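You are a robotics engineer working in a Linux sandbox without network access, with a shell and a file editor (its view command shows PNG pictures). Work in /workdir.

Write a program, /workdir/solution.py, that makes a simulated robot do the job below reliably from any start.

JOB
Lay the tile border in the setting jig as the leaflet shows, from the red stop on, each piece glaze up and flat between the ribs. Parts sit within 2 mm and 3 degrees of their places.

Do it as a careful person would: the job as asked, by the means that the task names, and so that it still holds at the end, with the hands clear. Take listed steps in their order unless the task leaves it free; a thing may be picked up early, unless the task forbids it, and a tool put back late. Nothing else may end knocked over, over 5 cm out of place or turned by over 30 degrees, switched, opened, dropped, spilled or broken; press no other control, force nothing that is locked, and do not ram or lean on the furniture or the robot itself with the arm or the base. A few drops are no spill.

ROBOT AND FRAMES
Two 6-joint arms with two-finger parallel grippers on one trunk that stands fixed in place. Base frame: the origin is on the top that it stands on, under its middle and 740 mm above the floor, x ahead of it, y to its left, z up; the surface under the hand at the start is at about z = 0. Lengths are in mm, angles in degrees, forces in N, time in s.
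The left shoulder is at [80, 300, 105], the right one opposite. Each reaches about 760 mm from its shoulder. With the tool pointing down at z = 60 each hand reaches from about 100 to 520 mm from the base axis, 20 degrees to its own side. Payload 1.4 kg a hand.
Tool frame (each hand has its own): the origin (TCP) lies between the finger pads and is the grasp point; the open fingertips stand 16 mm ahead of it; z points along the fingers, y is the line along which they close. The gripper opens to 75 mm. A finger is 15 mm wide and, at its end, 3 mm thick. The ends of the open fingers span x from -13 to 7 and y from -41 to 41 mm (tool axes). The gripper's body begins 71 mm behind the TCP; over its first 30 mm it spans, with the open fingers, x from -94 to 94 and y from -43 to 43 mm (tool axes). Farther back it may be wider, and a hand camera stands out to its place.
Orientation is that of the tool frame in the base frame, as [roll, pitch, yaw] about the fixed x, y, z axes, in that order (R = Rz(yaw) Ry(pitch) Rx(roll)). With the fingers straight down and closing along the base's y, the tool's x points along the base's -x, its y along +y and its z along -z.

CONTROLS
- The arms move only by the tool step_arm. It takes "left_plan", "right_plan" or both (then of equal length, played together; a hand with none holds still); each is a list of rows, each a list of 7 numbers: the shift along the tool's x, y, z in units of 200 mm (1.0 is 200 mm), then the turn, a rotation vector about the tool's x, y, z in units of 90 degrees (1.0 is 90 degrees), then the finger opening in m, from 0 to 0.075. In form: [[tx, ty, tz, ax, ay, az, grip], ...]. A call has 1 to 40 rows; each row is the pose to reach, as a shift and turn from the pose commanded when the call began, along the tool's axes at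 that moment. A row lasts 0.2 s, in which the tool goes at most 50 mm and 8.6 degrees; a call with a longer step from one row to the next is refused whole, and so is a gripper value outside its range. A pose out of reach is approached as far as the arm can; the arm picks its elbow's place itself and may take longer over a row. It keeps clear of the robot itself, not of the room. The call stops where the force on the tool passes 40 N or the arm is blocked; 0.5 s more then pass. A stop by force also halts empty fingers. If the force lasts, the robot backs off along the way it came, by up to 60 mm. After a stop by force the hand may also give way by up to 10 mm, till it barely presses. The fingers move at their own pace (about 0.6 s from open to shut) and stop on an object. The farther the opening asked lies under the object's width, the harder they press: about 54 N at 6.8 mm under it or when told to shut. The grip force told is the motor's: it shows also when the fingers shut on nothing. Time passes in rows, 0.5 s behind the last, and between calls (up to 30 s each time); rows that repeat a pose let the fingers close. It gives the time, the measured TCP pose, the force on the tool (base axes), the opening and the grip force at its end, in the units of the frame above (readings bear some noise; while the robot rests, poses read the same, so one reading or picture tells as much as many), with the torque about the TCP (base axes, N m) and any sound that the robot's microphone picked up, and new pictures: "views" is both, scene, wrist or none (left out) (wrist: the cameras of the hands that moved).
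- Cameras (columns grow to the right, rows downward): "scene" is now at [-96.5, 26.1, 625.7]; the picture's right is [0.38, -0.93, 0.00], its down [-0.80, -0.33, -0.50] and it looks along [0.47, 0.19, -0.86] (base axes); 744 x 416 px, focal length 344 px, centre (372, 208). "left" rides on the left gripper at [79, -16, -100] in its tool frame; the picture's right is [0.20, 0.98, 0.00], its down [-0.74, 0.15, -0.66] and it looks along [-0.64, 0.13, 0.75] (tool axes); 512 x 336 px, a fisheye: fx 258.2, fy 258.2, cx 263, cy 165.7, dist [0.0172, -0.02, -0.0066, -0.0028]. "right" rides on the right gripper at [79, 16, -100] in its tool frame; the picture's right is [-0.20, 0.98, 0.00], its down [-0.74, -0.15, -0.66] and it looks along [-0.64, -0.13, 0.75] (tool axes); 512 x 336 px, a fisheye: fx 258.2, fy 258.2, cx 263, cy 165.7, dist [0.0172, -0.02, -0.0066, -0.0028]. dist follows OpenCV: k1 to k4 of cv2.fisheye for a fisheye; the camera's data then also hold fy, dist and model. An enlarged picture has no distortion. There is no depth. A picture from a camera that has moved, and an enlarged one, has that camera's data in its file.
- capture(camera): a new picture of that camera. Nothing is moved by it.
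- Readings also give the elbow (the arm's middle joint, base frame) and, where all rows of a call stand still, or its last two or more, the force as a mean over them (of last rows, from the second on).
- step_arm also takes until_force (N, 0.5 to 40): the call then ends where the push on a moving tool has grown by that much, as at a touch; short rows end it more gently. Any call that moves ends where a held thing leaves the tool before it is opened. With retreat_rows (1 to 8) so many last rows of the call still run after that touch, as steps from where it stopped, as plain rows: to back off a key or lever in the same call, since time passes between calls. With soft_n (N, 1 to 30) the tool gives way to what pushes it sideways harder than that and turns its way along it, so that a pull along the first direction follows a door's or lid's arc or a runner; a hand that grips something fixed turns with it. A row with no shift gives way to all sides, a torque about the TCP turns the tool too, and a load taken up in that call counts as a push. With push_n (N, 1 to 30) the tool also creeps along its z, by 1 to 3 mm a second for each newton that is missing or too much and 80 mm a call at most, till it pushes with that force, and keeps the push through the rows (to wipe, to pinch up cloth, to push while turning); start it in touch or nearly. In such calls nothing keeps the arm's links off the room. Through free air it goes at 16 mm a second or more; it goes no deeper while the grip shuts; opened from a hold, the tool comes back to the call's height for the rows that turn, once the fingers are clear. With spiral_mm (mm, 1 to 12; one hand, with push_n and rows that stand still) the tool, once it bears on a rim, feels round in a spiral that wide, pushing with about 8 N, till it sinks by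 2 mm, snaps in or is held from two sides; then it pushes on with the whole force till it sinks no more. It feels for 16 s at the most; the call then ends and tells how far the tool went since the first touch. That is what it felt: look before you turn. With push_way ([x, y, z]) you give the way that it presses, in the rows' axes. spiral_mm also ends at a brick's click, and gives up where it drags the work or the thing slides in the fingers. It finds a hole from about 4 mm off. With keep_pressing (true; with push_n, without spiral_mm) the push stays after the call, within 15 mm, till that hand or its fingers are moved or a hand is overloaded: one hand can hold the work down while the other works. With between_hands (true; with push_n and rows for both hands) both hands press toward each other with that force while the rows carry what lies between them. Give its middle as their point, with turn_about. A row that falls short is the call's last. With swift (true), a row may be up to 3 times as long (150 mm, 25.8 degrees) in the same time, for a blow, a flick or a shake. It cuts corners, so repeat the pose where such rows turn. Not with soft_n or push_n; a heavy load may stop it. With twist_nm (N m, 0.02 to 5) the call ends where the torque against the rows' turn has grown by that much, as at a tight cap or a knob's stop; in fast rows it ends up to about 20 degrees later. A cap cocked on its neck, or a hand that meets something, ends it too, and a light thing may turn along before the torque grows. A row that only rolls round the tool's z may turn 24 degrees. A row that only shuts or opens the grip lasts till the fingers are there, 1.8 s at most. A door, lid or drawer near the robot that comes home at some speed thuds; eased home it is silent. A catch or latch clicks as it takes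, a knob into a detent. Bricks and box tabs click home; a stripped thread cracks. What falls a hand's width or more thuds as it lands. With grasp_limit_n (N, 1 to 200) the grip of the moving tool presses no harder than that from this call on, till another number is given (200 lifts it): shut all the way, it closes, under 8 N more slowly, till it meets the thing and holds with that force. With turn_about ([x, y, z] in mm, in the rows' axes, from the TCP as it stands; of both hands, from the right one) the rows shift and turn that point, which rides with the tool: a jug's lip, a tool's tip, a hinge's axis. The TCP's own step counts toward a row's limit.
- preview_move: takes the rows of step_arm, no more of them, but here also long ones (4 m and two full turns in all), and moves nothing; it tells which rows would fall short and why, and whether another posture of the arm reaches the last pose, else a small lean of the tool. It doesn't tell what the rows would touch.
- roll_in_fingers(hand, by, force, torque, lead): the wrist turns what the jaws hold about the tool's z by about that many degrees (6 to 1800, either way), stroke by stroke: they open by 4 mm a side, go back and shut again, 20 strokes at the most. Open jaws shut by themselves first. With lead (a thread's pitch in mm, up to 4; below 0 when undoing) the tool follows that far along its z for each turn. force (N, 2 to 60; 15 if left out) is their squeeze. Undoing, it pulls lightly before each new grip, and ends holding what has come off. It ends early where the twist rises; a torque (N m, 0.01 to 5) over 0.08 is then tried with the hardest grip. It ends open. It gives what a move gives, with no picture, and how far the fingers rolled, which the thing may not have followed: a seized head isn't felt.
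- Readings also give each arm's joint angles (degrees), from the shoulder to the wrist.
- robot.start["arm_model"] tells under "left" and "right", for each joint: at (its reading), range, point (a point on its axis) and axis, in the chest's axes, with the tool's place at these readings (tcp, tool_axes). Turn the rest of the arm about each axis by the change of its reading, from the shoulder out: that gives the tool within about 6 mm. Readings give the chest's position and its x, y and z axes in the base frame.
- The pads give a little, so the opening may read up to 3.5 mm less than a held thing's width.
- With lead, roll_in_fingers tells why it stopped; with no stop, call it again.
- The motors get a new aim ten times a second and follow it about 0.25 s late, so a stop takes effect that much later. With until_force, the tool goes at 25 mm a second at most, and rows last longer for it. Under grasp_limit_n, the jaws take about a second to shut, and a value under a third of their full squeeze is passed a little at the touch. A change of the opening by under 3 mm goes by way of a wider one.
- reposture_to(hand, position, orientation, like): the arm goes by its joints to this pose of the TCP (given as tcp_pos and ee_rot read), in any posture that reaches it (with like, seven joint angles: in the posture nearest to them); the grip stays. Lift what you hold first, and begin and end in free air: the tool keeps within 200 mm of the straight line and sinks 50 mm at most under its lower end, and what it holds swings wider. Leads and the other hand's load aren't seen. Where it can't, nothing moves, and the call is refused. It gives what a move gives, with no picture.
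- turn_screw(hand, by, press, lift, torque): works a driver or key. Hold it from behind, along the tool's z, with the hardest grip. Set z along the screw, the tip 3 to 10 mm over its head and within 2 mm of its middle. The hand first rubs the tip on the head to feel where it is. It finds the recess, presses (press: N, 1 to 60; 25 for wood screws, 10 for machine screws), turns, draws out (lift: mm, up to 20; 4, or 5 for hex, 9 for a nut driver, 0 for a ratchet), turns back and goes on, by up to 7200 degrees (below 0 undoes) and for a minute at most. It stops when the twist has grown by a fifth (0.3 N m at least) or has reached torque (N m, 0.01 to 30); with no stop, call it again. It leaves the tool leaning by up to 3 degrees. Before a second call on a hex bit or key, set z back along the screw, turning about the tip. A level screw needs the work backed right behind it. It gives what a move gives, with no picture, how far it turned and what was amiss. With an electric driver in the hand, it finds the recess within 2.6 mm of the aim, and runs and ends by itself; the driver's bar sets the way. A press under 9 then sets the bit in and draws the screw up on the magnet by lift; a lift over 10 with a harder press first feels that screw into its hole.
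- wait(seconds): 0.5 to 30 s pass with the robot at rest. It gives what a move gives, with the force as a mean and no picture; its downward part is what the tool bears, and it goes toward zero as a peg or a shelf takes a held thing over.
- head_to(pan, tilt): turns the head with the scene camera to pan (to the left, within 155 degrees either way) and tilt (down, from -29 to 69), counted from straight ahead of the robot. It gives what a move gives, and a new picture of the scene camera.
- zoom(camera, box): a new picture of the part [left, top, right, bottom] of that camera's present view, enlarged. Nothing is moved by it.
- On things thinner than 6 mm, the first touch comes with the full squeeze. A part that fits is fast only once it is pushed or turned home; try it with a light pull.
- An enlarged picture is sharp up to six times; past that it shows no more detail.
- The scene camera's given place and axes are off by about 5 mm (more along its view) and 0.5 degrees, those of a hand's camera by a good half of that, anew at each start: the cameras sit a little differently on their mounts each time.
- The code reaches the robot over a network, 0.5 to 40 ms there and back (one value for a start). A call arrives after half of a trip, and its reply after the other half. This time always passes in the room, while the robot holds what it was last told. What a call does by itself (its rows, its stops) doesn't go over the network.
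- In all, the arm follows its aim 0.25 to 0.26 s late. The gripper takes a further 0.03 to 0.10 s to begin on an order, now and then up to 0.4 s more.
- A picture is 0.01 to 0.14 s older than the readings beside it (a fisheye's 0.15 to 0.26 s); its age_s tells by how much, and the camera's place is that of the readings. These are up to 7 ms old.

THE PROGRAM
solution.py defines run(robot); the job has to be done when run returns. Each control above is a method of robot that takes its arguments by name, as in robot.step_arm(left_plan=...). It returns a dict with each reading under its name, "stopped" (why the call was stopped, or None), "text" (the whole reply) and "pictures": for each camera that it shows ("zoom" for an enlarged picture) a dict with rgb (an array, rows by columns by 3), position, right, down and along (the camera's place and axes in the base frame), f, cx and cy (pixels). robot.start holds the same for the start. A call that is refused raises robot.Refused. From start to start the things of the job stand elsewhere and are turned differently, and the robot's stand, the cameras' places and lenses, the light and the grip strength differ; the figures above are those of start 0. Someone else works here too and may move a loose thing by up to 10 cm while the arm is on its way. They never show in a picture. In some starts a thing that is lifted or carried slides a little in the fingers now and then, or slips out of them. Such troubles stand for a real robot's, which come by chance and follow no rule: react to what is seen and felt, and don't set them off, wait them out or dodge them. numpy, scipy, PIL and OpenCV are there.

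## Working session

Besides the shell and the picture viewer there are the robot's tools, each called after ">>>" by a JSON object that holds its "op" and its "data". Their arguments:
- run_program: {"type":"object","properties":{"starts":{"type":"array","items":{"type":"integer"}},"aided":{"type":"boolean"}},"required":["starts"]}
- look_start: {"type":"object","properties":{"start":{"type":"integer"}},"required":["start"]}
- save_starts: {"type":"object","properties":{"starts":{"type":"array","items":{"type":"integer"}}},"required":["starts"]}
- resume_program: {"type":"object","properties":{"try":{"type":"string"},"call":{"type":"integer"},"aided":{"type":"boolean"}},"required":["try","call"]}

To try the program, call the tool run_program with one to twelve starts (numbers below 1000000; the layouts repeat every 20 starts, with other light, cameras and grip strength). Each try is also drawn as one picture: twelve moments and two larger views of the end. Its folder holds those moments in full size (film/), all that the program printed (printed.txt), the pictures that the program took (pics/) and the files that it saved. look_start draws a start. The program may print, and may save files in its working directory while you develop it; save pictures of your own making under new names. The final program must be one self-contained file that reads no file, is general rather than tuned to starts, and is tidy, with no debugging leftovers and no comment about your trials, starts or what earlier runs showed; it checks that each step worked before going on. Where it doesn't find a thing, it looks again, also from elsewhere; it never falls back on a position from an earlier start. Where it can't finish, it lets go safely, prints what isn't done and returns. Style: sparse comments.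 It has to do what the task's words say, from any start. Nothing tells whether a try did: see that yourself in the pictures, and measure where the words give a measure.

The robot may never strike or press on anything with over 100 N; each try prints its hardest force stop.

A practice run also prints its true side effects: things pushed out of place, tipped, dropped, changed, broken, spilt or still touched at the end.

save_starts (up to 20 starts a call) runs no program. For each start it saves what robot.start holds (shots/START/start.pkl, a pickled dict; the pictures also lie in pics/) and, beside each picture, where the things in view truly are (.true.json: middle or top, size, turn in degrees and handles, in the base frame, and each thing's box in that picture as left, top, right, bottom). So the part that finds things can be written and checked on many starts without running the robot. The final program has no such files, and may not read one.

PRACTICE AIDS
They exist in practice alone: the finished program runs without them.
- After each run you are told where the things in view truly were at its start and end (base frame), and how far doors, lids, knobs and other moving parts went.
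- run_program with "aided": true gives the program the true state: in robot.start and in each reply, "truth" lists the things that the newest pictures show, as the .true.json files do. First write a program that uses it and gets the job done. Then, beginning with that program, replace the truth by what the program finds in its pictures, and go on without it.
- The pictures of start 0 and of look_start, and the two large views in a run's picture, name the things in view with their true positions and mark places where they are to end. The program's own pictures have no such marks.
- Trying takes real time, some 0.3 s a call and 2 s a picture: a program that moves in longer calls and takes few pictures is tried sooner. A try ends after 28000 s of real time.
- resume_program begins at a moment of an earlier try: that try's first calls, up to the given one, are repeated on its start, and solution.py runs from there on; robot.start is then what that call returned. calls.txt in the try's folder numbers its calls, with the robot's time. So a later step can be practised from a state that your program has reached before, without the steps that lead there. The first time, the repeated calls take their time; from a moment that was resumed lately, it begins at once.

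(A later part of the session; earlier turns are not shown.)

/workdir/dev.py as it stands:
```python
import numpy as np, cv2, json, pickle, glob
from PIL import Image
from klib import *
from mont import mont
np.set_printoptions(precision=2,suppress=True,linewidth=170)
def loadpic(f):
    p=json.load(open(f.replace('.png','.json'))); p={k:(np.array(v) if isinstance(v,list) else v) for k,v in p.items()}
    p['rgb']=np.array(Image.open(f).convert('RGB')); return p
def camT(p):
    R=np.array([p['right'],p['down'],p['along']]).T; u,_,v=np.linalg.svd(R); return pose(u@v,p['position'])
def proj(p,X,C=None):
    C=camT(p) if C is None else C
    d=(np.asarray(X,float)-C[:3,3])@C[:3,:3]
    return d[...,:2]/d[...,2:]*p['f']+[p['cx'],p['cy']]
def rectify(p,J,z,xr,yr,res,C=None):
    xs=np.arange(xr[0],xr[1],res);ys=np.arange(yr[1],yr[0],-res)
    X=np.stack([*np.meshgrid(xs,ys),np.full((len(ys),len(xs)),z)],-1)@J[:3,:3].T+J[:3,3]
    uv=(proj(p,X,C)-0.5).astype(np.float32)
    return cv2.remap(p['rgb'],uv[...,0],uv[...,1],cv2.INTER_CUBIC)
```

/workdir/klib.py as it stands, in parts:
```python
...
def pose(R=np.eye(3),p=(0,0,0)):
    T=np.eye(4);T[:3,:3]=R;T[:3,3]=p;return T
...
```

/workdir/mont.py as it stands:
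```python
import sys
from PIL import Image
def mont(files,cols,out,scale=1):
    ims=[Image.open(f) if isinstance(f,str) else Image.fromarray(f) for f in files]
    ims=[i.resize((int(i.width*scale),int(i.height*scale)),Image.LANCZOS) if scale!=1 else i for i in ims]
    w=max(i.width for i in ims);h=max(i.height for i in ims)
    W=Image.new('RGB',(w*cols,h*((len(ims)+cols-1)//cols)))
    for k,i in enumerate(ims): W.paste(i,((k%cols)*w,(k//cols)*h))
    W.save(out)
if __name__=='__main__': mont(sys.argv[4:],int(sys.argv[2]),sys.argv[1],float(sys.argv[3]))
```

View /workdir/v/a.png

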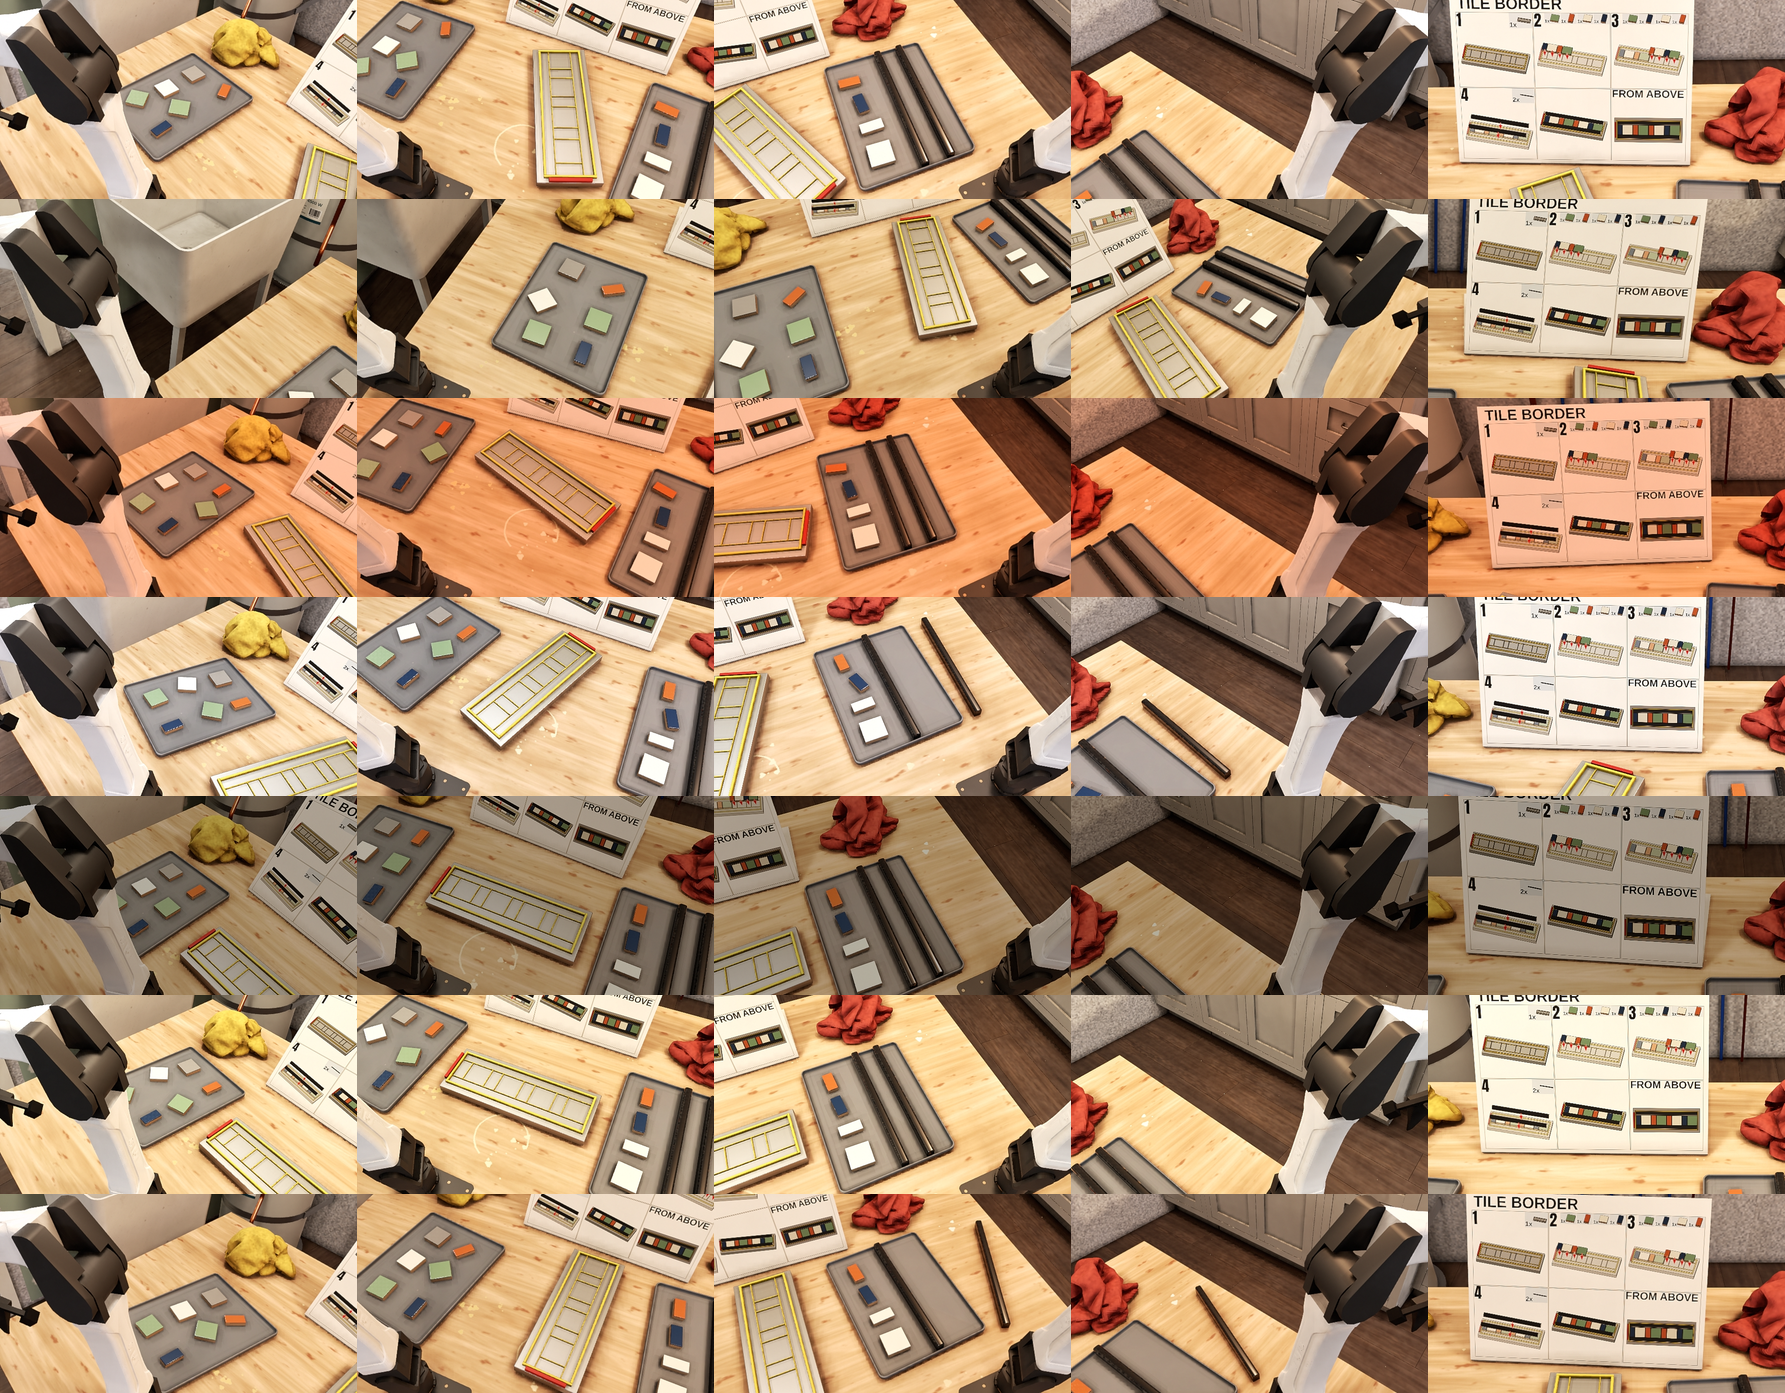

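```bash
cd /workdir
python3 -c "
from dev import *
t,P=pickle.load(open('runs/010_start6/exp.pkl','rb'));t,Q=pickle.load(open('runs/010_start13/exp.pkl','rb'))
mont([P[0][0]['rgb'],Q[0][0]['rgb']],2,'v/a.png')"
```

```text
(no output)
```

View /workdir/v/a.png

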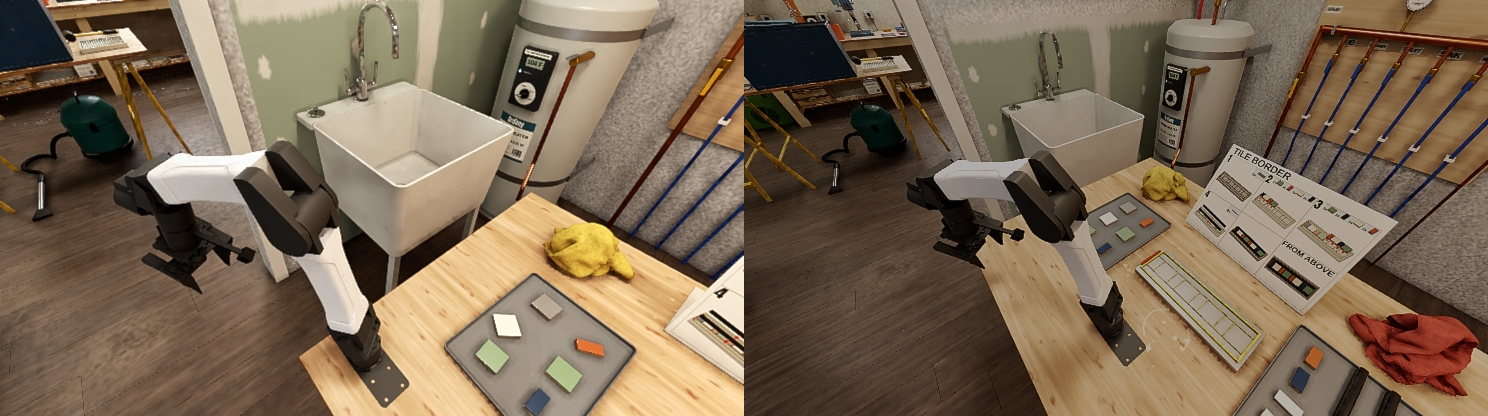

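```bash
cd /workdir; python3 -c "
from dev import *
t,P=pickle.load(open('runs/010_start6/exp.pkl','rb'));t,Q=pickle.load(open('runs/010_start13/exp.pkl','rb'))
def ray(p,u):
    C=camT(p);d=C[:3,:3]@[(u[0]-p['cx'])/p['f'],(u[1]-p['cy'])/p['f'],1];return C[:3,3],d/np.linalg.norm(d)
for u,v in (((398,185),(1058-744,143)),((513,126),(1145-744,116))):
    a,d=ray(P[0][0],u);b,e=ray(Q[0][0],v);b=b+[100,-450,0]
    s=np.linalg.lstsq(np.c_[d,-e],b-a,rcond=None)[0];print(a+d*s[0],b+e*s[1])
for u in ((299,358),(533,194)):
    a,d=ray(P[0][0],u);print('table',a-d*a[2]/d[2])
for p,z in P: print(p['position'])
"
```

```text
[416.4  605.01  80.21] [439.64 607.68 104.04]
[945.39 572.6  118.85] [943.24 572.07 114.1 ]
table [-54.75 373.61   0.  ]
table [807.66 367.81   0.  ]
[-106.4   68.   650.5]
[-91.5  31.2 633. ]
[-91.5 -31.1 633. ]
[-106.3  -67.9  650.6]
[-72.3  -0.  652.9]
```

```bash
cd /workdir; mkdir -p src
cat > src/a_geometry.py <<'E'
"""Lays the tile border in the setting jig.

The head camera finds the jig and the pieces. Each arm calibrates itself on the jig's ribs, and the hand cameras
measure every grasp and every placement. Pieces out of the laying arm's reach are passed over by way of the table.
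Lengths are in mm, angles in radians.
"""
import itertools
from dataclasses import dataclass

import cv2
import numpy as np
from scipy import ndimage
from scipy.spatial import ConvexHull
from scipy.spatial.transform import Rotation

DEG = np.pi / 180
inv = np.linalg.inv
norm = np.linalg.norm

# The leaflet's order from the red stop on; the two liners follow.
BORDER = [("blue", "narrow"), ("white", "square"), ("orange", "narrow"), ("green", "square"),
          ("orange", "narrow"), ("white", "square"), ("blue", "narrow"), ("green", "square"),
          ("black", "liner"), ("black", "liner")]
SIZE = {"narrow": (23, 48, 12), "square": (48, 48, 12), "liner": (308, 16, 22)}
JOINT = 3.4
JIG_SIZE = (340, 124, 31)
JIG_FLOOR = 20.0
TRAY_FLOOR = 4.0
BOUNDS = np.cumsum([0] + [SIZE[form][0] + JOINT for _, form in BORDER[:8]])
BOUNDS = BOUNDS - BOUNDS[-1] / 2
SLOTS = [(x, 0, 0) for x in (BOUNDS[1:] + BOUNDS[:-1]) / 2] + [(0, s * (32 + JOINT), 0) for s in (-1, 1)]


# ---------------------------------------------------------------- geometry

def shift(x=0.0, y=0.0, z=0.0):
    T = np.eye(4)
    T[:3, 3] = x, y, z
    return T


def turn(axis, angle):
    T = np.eye(4)
    i, j = (axis + 1) % 3, (axis + 2) % 3
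    T[i, i] = T[j, j] = np.cos(angle)
    T[j, i] = np.sin(angle)
    T[i, j] = -T[j, i]
    return T


def flat_pose(x, y, z, yaw):
    return shift(x, y, z) @ turn(2, yaw)


def from_vector(v):
    T = shift(*v[:3])
    T[:3, :3] = Rotation.from_rotvec(v[3:]).as_matrix()
    return T


def to_vector(T):
    return np.r_[T[:3, 3], Rotation.from_matrix(T[:3, :3]).as_rotvec()]


def apply(T, X):
    return np.asarray(X, float) @ T[:3, :3].T + T[:3, 3]


def yaw_of(T):
    return np.arctan2(T[1, 0], T[0, 0])


def tilt_of(T):
    return np.arccos(np.clip(T[2, 2], -1, 1))


def spread(xy, z, tilt, yaw):
    """Standard deviations of a pose, the angles given in degrees."""
    return np.array([xy, xy, z, tilt * DEG, tilt * DEG, yaw * DEG])


def box_distance(T, size, X):
    """Distance, seen from above, from the points X to a box."""
    local = (np.asarray(X)[..., :2] - T[:2, 3]) @ turn(2, yaw_of(T))[:2, :2]
    return norm(np.maximum(abs(local) - np.array(size[:2]) / 2, 0), axis=-1)


E
cat > src/b_vision.py <<'E'
# ---------------------------------------------------------------- pictures and edge models

ANY, YELLOW, DARK = range(3)


class View:
    """An undistorted picture and its camera's pose."""

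    def __init__(self, picture, pose=None):
        self.rgb = picture["rgb"].astype(np.float32)
        self.f, self.centre = picture["f"], np.array([picture["cx"], picture["cy"]])
        self.pose = camera_pose(picture) if pose is None else pose
        self.blocked = np.zeros(self.rgb.shape[:2], np.uint8)

    def project(self, X):
        c = apply(inv(self.pose), X)
        return c[..., :2] / np.maximum(c[..., 2:], 1e-3) * self.f + self.centre

    def sample(self, image, pixels):
        """Values of the image at the pixels, and which of these lie inside it."""
        p = (pixels - 0.5).astype(np.float32)
        inside = ((p >= 0) & (p <= np.array(image.shape[1::-1]) - 1)).all(-1)
        rows = p.reshape(-1, p.shape[-2], 2)
        values = cv2.remap(image, rows[..., 0], rows[..., 1], cv2.INTER_LINEAR, borderMode=cv2.BORDER_REPLICATE)
        return values.reshape(p.shape[:-1] + image.shape[2:]), inside

    def block(self, X):
        """Marks what a convex body with these corners hides."""
        outline = cv2.convexHull(np.clip(self.project(X), -9999, 9999).astype(np.int32))
        cv2.fillConvexPoly(self.blocked, outline, 1)


def camera_pose(picture):
    T = shift(*picture["position"])
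    u, _, v = np.linalg.svd(np.array([picture["right"], picture["down"], picture["along"]]).T)
    T[:3, :3] = u @ v
    return T


def yellowness(rgb):
    r, g, b = rgb[..., 0], rgb[..., 1], rgb[..., 2]
    return np.minimum(r, g) - b - 0.5 * abs(r - g)


def edge_points(a, b, outward, kind, step):
    """Rows of (point, half of its stretch, outward direction, kind) along the edge from a to b."""
    a, b = np.asarray(a, float), np.asarray(b, float)
    n = max(1, round(norm(b - a) / step))
    X = a + (b - a) * (np.arange(n)[:, None] + 0.5) / n
    return np.c_[X, np.tile(np.r_[(b - a) / n * 0.4, outward, kind], (n, 1))]


def hidden_by(T, size, eye, X, margin=0.6):
    """Which of the points X a box hides from the eye."""
    e, d = apply(inv(T), eye), (X - eye) @ T[:3, :3] + 1e-9
    half = np.array(size) / 2
    t = (np.array([-half - margin, half + margin])[:, None] + [0, 0, half[2]] - e) / d
    return t.min(0).max(-1) < np.minimum(t.max(0).min(-1), 1)


class Shape:
    """A tile or a liner; the origin is the middle of its underside."""

    def __init__(self, form):
        self.form, self.size = form, SIZE[form]
        a, b, h = self.size[0] / 2, self.size[1] / 2, self.size[2]
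        if form == "liner":
            arc = [(b * np.cos(t), h - b + b * np.sin(t)) for t in np.linspace(0, np.pi, 13)]
            corners = [(x, y, z) for x in (-a, a) for y, z in arc + [(-b, 0), (b, 0)]]
        else:
            corners = [(i * (a - cut), j * (b - cut), z) for i in (-1, 1) for j in (-1, 1)
                       for cut, z in ((0, 0), (0, h - TILE_BEVEL), (0.3 * TILE_BEVEL, h - 0.3 * TILE_BEVEL),
                                      (TILE_BEVEL, h))]
        self.hull = ConvexHull(corners)
        self.symmetries = [turn(2, t) for t in np.arange(0, 6, np.pi / 2 if form == "square" else np.pi)]

    def edges(self, eye):
        hull, rows = self.hull, []
        facing = hull.equations @ np.r_[eye, 1] > 0
        for face in np.flatnonzero(facing):
            for k, other in enumerate(hull.neighbors[face]):
                a, b = hull.points[np.delete(hull.simplices[face], k)]
                if not facing[other] and norm(a - b) > 1.5:
                    outward = np.cross(b - a, a - eye)
                    outward *= np.sign(outward @ (a - [0, 0, self.size[2] / 2])) / norm(outward)
                    liner = self.form == "liner"
                    rows.append(edge_points(a, b, outward, DARK if liner else ANY, 6 if norm(a - b) > 99 else 3))
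        if self.form != "liner":
            for axis, sign in itertools.product((0, 1), (-1, 1)):
                outward, along = np.eye(3)[axis] * sign, np.eye(3)[1 - axis] * (self.size[1 - axis] / 2 - 1)
                middle = outward * self.size[axis] / 2 + [0, 0, GLAZE_LINE]
                if (eye - middle) @ outward > 0.15 * norm(eye - middle):
                    rows.append(edge_points(middle - along, middle + along, [0, 0, 1], ANY, 3))
        return np.vstack(rows)


TILE_BEVEL, GLAZE_LINE = 0.8, 10.5
SHAPES = {form: Shape(form) for form in SIZE}


class JigShape:
    """The yellow ribs and frame, with the pieces laid so far; the origin is the middle of the floor."""

    def __init__(self):
        self.laid = {}
        rib = np.array([[-0.9, 0], [-0.9, 3.2], [0, 4], [0.9, 3.2], [0.9, 0]])
        frame = np.array([[0, 0], [0, 5.9], [-4.3, 5.9], [-4.4, 0]])
        self.bars = [(1, 22, rib + [x, 0]) for x in BOUNDS[1:-1]]
        for sign in (-1, 1):
            self.bars += [(0, 152, rib + [sign * (24 + JOINT / 2), 0]),
                          (0, 153, (frame + [48.6, 0]) * [sign, 1]), (1, 43, (frame + [159.1, 0]) * [sign, 1])]

    def edges(self, eye):
        rows = []
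        for axis, half, section in self.bars:
            along, across = np.eye(3)[axis], np.eye(3)[1 - axis]
            angle = np.arctan2(section[:, 0] - eye[1 - axis], eye[2] - section[:, 1])
            for sign, k in ((-1, angle.argmin()), (1, angle.argmax())):
                if section[k, 1] > 0:
                    middle = across * section[k, 0] + [0, 0, section[k, 1]]
                    rows.append(edge_points(middle - along * half, middle + along * half, across * sign, YELLOW, 6))
        rows = np.vstack(rows)
        owner = np.full(len(rows), -1)
        for slot, T in self.laid.items():
            if BORDER[slot][1] != "liner":
                E = SHAPES[BORDER[slot][1]].edges(apply(inv(T), eye))[::2]
                E = E[E[:, 2] > 10]
                rows = np.r_[rows, np.c_[apply(T, E[:, :3]), E[:, 3:6] @ T[:3, :3].T, E[:, 6:9] @ T[:3, :3].T, E[:, 9]]]
                owner = np.r_[owner, np.full(len(E), slot)]
        keep = np.ones(len(rows), bool)
        for slot, T in self.laid.items():
            keep &= (owner == slot) | ~hidden_by(T, SIZE[BORDER[slot][1]], eye, rows[:, :3], 0.3)
        return rows[keep]


# ---------------------------------------------------------------- fitting a model to pictures

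@dataclass
class Fit:
    pose: np.ndarray
    information: np.ndarray
    points: np.ndarray
    found: np.ndarray

    def support(self, where=slice(None)):
        """The share of the expected edge points that the pictures bear out."""
        found = self.found[where]
        return found.sum() / max(len(found), 6)


def trace(view, shape, T, pivot, sigma, least, boxes):
    """Edge strength across each visible model edge, and how a change of the pose moves that edge."""
    eye = view.pose[:3, 3]
    E = shape.edges(apply(inv(T), eye))
    X = apply(T, E[:, :3])
    at = view.project(X)
    blocked, keep = view.sample(view.blocked, at)
    keep &= blocked == 0
    for box, size in boxes:
        keep &= ~hidden_by(box, size, eye, X)
    E, X, at = E[keep], X[keep], at[keep]
    if not len(E):
        return None
    along = view.project(apply(T, E[:, :3] + E[:, 3:6] * 0.1)) * 10 - at * 10
    normal = along[:, ::-1] * [-1, 1] / (norm(along, axis=1, keepdims=True) + 1e-9)
    normal *= np.sign(((view.project(apply(T, E[:, :3] + E[:, 6:9] * 0.1)) - at) * normal).sum(1))[:, None]
    moved = [apply(T @ pivot @ from_vector(step) @ inv(pivot), E[:, :3]) for step in np.eye(6) * 1e-4]
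    jacobian = np.array([((view.project(Y) - at) * normal).sum(1) for Y in moved]).T / 1e-4
    reach = int(np.clip(3 * np.percentile(norm(jacobian * sigma, axis=1), 80), least, 130))
    offsets = np.arange(-reach - 1, reach + 1.1, 0.5)
    grid = (at[:, None, None] + np.linspace(-1, 1, 5)[:, None, None] * along[:, None, None]
            + offsets[:, None] * normal[:, None, None])
    profile = view.sample(view.rgb, grid)[0].mean(1)
    inner, outer = profile[:, :-4], profile[:, 4:]
    level = 0.5 * (inner + outer).mean(-1) + 0.3 * np.median(view.rgb[::8, ::8]) + 5
    kind = E[:, 9:]
    strength = np.select([kind == YELLOW, kind == DARK],
                         [yellowness(inner) - yellowness(outer), (outer - inner).mean(-1) * 0.7],
                         norm(outer - inner, axis=-1)) / level
    return E[:, :3], jacobian, np.maximum(strength, 0), reach


def anneal(traces, start, sigma):
    """The change of pose that lays the most model points on edges."""
    rng = np.random.default_rng(0)
    V = start + rng.normal(size=(3000, 6)) * sigma * 1.3
    for stage in range(9):
        noise, score = 0.35 * 0.7 ** stage, -0.5 * (((V - start) / sigma) ** 2).sum(1) / 300
        for _, jacobian, strength, reach in traces:
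            peaks = np.where(strength >= ndimage.maximum_filter1d(strength, 5, axis=1), np.tanh(strength / 0.25), 0)
            width = max(2.5, noise * reach * 0.5)
            bell = -np.minimum((np.arange(-int(width * 2), int(width * 2) + 1) / width) ** 2 / 2, 9)[None]
            soft = np.exp(ndimage.grey_dilation(np.log(peaks + 1e-4), structure=bell))
            index = np.clip(np.rint((V @ jacobian.T + reach) * 2).astype(int), 0, 4 * reach)
            score += soft[np.arange(len(soft)), index].sum(1) / sum(len(t[0]) for t in traces)
        best = V[np.argsort(-score)[:50]]
        V = np.r_[best, np.repeat(best, 20, 0) + rng.normal(size=(1000, 6)) * sigma * noise]
    return best[0]


def fit(shape, T, views, sigma, pivot=(0, 0, 0), boxes=(), search=2):
    """Refines the pose T, which is known to within sigma about the pivot, so that the shape matches the views."""
    pivot, prior = shift(*pivot), T
    result = Fit(T, np.zeros((6, 6)), np.zeros((0, 3)), np.zeros(0, bool))
    for stage in range(search + 3):
        width = sigma * 0.5 ** stage if stage < search else 0
        traces = [t for view in views if (t := trace(view, shape, T, pivot, width, 4, boxes))]
        if not traces:
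            break
        away = to_vector(inv(prior @ pivot) @ T @ pivot)
        if stage < search:
            step = anneal(traces, np.zeros(6), width)
        else:
            points, jacobian, strength = (np.concatenate([t[k] for t in traces]) for k in range(3))
            offsets = np.arange(-4, 4.1, 0.5)
            k = (strength * np.exp(-offsets ** 2 / 10))[:, 1:-1].argmax(1) + 1
            rows = np.arange(len(k))
            for _ in range(2):
                k = np.clip(k + np.argmax([strength[rows, k + d] for d in (-1, 0, 1)], 0) - 1, 1, len(offsets) - 2)
            a, b, c = (strength[rows, k + d] for d in (-1, 0, 1))
            offset = offsets[k] + 0.25 * np.clip((c - a) / np.maximum(2 * b - a - c, 1e-6), -1, 1)
            step, seen = np.zeros(6), b > 0.07
            for scale in (1.5, 1.0, 0.7, 0.5, 0.5):
                weight = seen * np.minimum(b / 0.2, 1) / (1 + ((offset - jacobian @ step) / scale) ** 2) ** 2
                information = jacobian.T @ (jacobian * weight[:, None])
                step = np.linalg.solve(information + np.diag(sigma ** -2), jacobian.T @ (weight * offset) - away / sigma ** 2)
            result = Fit(None, information, points, seen & (abs(offset - jacobian @ step) < 1))
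        T = result.pose = T @ pivot @ from_vector(step) @ inv(pivot)
    return result


E
cat > t_fit.py <<'E'
import sys,pickle,time
exec(open('src/a_geometry.py').read()+open('src/b_vision.py').read())
from mont import mont
np.set_printoptions(precision=2,suppress=True,linewidth=170)
def draw(view,F):
    im=np.clip(view.rgb,0,255).astype('uint8')
    for u,ok in zip(view.project(apply(F.pose,F.points)),F.found):
        if abs(u).max()<3000: cv2.circle(im,tuple(((u-.5)*16).astype(int)),20,(0,255,255) if ok else (255,0,0),-1,cv2.LINE_AA,4)
    return im
if __name__=='__main__':
    O,G=pickle.load(open('jigfits4.pkl','rb')); rng=np.random.default_rng(1); bad=0;t=time.time();sup=[]
    for o in O:
        v=View(o['p']); ref=v.pose@o['T']; J=shift(*rng.normal(size=2)*5)@o['J']
        piv=apply(inv(J),o['tool'][:3,3])*[1,0,0]
        F=fit(JigShape(),J,[v],spread(12,6,3,3),piv,search=3)
        e=to_vector(inv(ref@shift(*piv))@F.pose@shift(*piv)); sup.append(F.support())
        if norm(e[:3])>.4: print(o['s'],o['side'],e[:3],e[3:]/DEG,round(F.support(),2),len(F.found))
    print(len(O),time.time()-t,np.sort(sup)[::5])
E
python3 t_fit.py
```

```text
0 right [-0.71  0.77 -1.29] [ 0.7  -0.02  0.02] 0.68 219
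0 right [-0.58 -0.33 -0.73] [-0.42  0.11 -0.09] 0.77 234
10 left [-0.04 -0.26 -0.54] [-0.14 -0.37  0.15] 0.89 173
10 left [ 0.61 -0.48 -1.03] [-0.58 -0.16  0.11] 0.97 190
10 left [ 0.49 -0.   -0.1 ] [0.61 0.18 0.01] 0.75 256
13 left [ 0.2   0.27 -0.35] [ 0.1  -0.05 -0.04] 0.84 232
13 left [ 0.22  0.37 -0.41] [ 0.14 -0.07 -0.08] 0.96 236
13 right [26.09  0.45 -0.52] [0.15 0.11 0.13] 0.76 243
13 right [-0.55  0.42 -0.72] [0.29 0.13 0.11] 0.9 250
6 right [-0.27  0.1  -0.31] [ 0.09  0.01 -0.02] 0.69 332
69 52.40362739562988 [0.64 0.73 0.76 0.82 0.87 0.89 0.9  0.91 0.94 0.95 0.96 0.97 0.99 1.  ]
```

```bash
cd /workdir; ls -la . src v runs
```

```text
.:
total 173928
drwxr-xr-x  8 agent agent     4096 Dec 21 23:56 .
drwxr-xr-x 22 root  root      4096 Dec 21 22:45 ..
-rw-r--r--  1 agent agent      944 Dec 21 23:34 ba.py
-rw-r--r--  1 agent agent     1586 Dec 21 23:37 ba2.py
-rw-r--r--  1 agent agent      946 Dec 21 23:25 dev.py
-rw-r--r--  1 agent agent     2590 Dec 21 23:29 elib.py
-rw-r--r--  1 agent agent     1507 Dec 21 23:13 exp1.py
-rw-r--r--  1 agent agent      913 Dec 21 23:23 exp2.py
-rw-r--r--  1 agent agent     1257 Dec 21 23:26 exp3.py
-rw-r--r--  1 agent agent     1494 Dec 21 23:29 exp4.py
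-rw-r--r--  1 agent agent     1080 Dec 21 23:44 exp5.py
-rw-r--r--  1 agent agent     1141 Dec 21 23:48 exp6.py
-rw-r--r--  1 agent agent 10230771 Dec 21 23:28 jigfits.pkl
-rw-r--r--  1 agent agent 59058200 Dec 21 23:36 jigfits2.pkl
-rw-r--r--  1 agent agent 54333838 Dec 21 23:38 jigfits3.pkl
-rw-r--r--  1 agent agent 54333748 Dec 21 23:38 jigfits4.pkl
-rw-r--r--  1 agent agent      235 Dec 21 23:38 kfit.py
-rw-r--r--  1 agent agent     1642 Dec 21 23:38 kfit2.py
-rw-r--r--  1 agent agent     3944 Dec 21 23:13 kin.py
-rw-r--r--  1 agent agent      991 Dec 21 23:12 kin0.py
-rw-r--r--  1 agent agent     1966 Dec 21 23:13 klib.py
-rw-r--r--  1 agent agent      554 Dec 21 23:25 mont.py
drwxr-xr-x  2 agent agent     4096 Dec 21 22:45 pics
drwxr-xr-x 21 agent agent     4096 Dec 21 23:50 runs
drwxr-xr-x 22 agent agent     4096 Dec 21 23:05 shots
-rw-r--r--  1 agent agent     5697 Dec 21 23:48 solution.py
drwxr-xr-x  2 agent agent     4096 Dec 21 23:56 src
drwxr-xr-x  3 agent agent     4096 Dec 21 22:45 start0
-rw-r--r--  1 agent agent     1027 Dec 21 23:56 t_fit.py
-rw-r--r--  1 agent agent      742 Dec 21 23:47 tips.py
drwxr-xr-x  2 agent agent     4096 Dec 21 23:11 v
-rw-r--r--  1 agent agent     5025 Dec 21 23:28 vis0.py

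runs:
total 84
drwxr-xr-x 21 agent agent 4096 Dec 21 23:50 .
drwxr-xr-x  8 agent agent 4096 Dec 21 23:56 ..
drwxr-xr-x  3 agent agent 4096 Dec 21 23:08 002_start8
drwxr-xr-x  4 agent agent 4096 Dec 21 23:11 003_start8
drwxr-xr-x  4 agent agent 4096 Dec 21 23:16 004_start0
drwxr-xr-x  4 agent agent 4096 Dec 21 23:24 005_start0
drwxr-xr-x  4 agent agent 4096 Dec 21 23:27 006_start0
drwxr-xr-x  4 agent agent 4096 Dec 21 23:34 007_start0
drwxr-xr-x  4 agent agent 4096 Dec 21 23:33 007_start1
drwxr-xr-x  4 agent agent 4096 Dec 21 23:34 007_start10
drwxr-xr-x  4 agent agent 4096 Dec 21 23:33 007_start13
drwxr-xr-x  4 agent agent 4096 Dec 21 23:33 007_start6
drwxr-xr-x  4 agent agent 4096 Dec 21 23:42 008_start0
drwxr-xr-x  4 agent agent 4096 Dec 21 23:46 009_start0
drwxr-xr-x  4 agent agent 4096 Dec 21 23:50 010_start10
drwxr-xr-x  4 agent agent 4096 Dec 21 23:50 010_start12
drwxr-xr-x  4 agent agent 4096 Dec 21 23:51 010_start13
drwxr-xr-x  4 agent agent 4096 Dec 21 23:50 010_start16
drwxr-xr-x  4 agent agent 4096 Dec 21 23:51 010_start19
drwxr-xr-x  4 agent agent 4096 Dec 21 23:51 010_start2
drwxr-xr-x  4 agent agent 4096 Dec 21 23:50 010_start6

src:
total 24
drwxr-xr-x 2 agent agent  4096 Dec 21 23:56 .
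drwxr-xr-x 8 agent agent  4096 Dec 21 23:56 ..
-rw-r--r-- 1 agent agent  2488 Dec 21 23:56 a_geometry.py
-rw-r--r-- 1 agent agent 11378 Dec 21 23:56 b_vision.py

v:
total 12820
drwxr-xr-x 2 agent agent    4096 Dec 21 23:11 .
drwxr-xr-x 8 agent agent    4096 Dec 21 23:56 ..
-rw-r--r-- 1 agent agent  992184 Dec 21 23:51 a.png
-rw-r--r-- 1 agent agent 1542007 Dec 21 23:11 b.png
-rw-r--r-- 1 agent agent 2445540 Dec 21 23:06 scenes0.png
-rw-r--r-- 1 agent agent 2485264 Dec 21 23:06 scenes1.png
-rw-r--r-- 1 agent agent 3082233 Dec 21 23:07 scenes2.png
-rw-r--r-- 1 agent agent 2558603 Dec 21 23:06 scenes3.png
```

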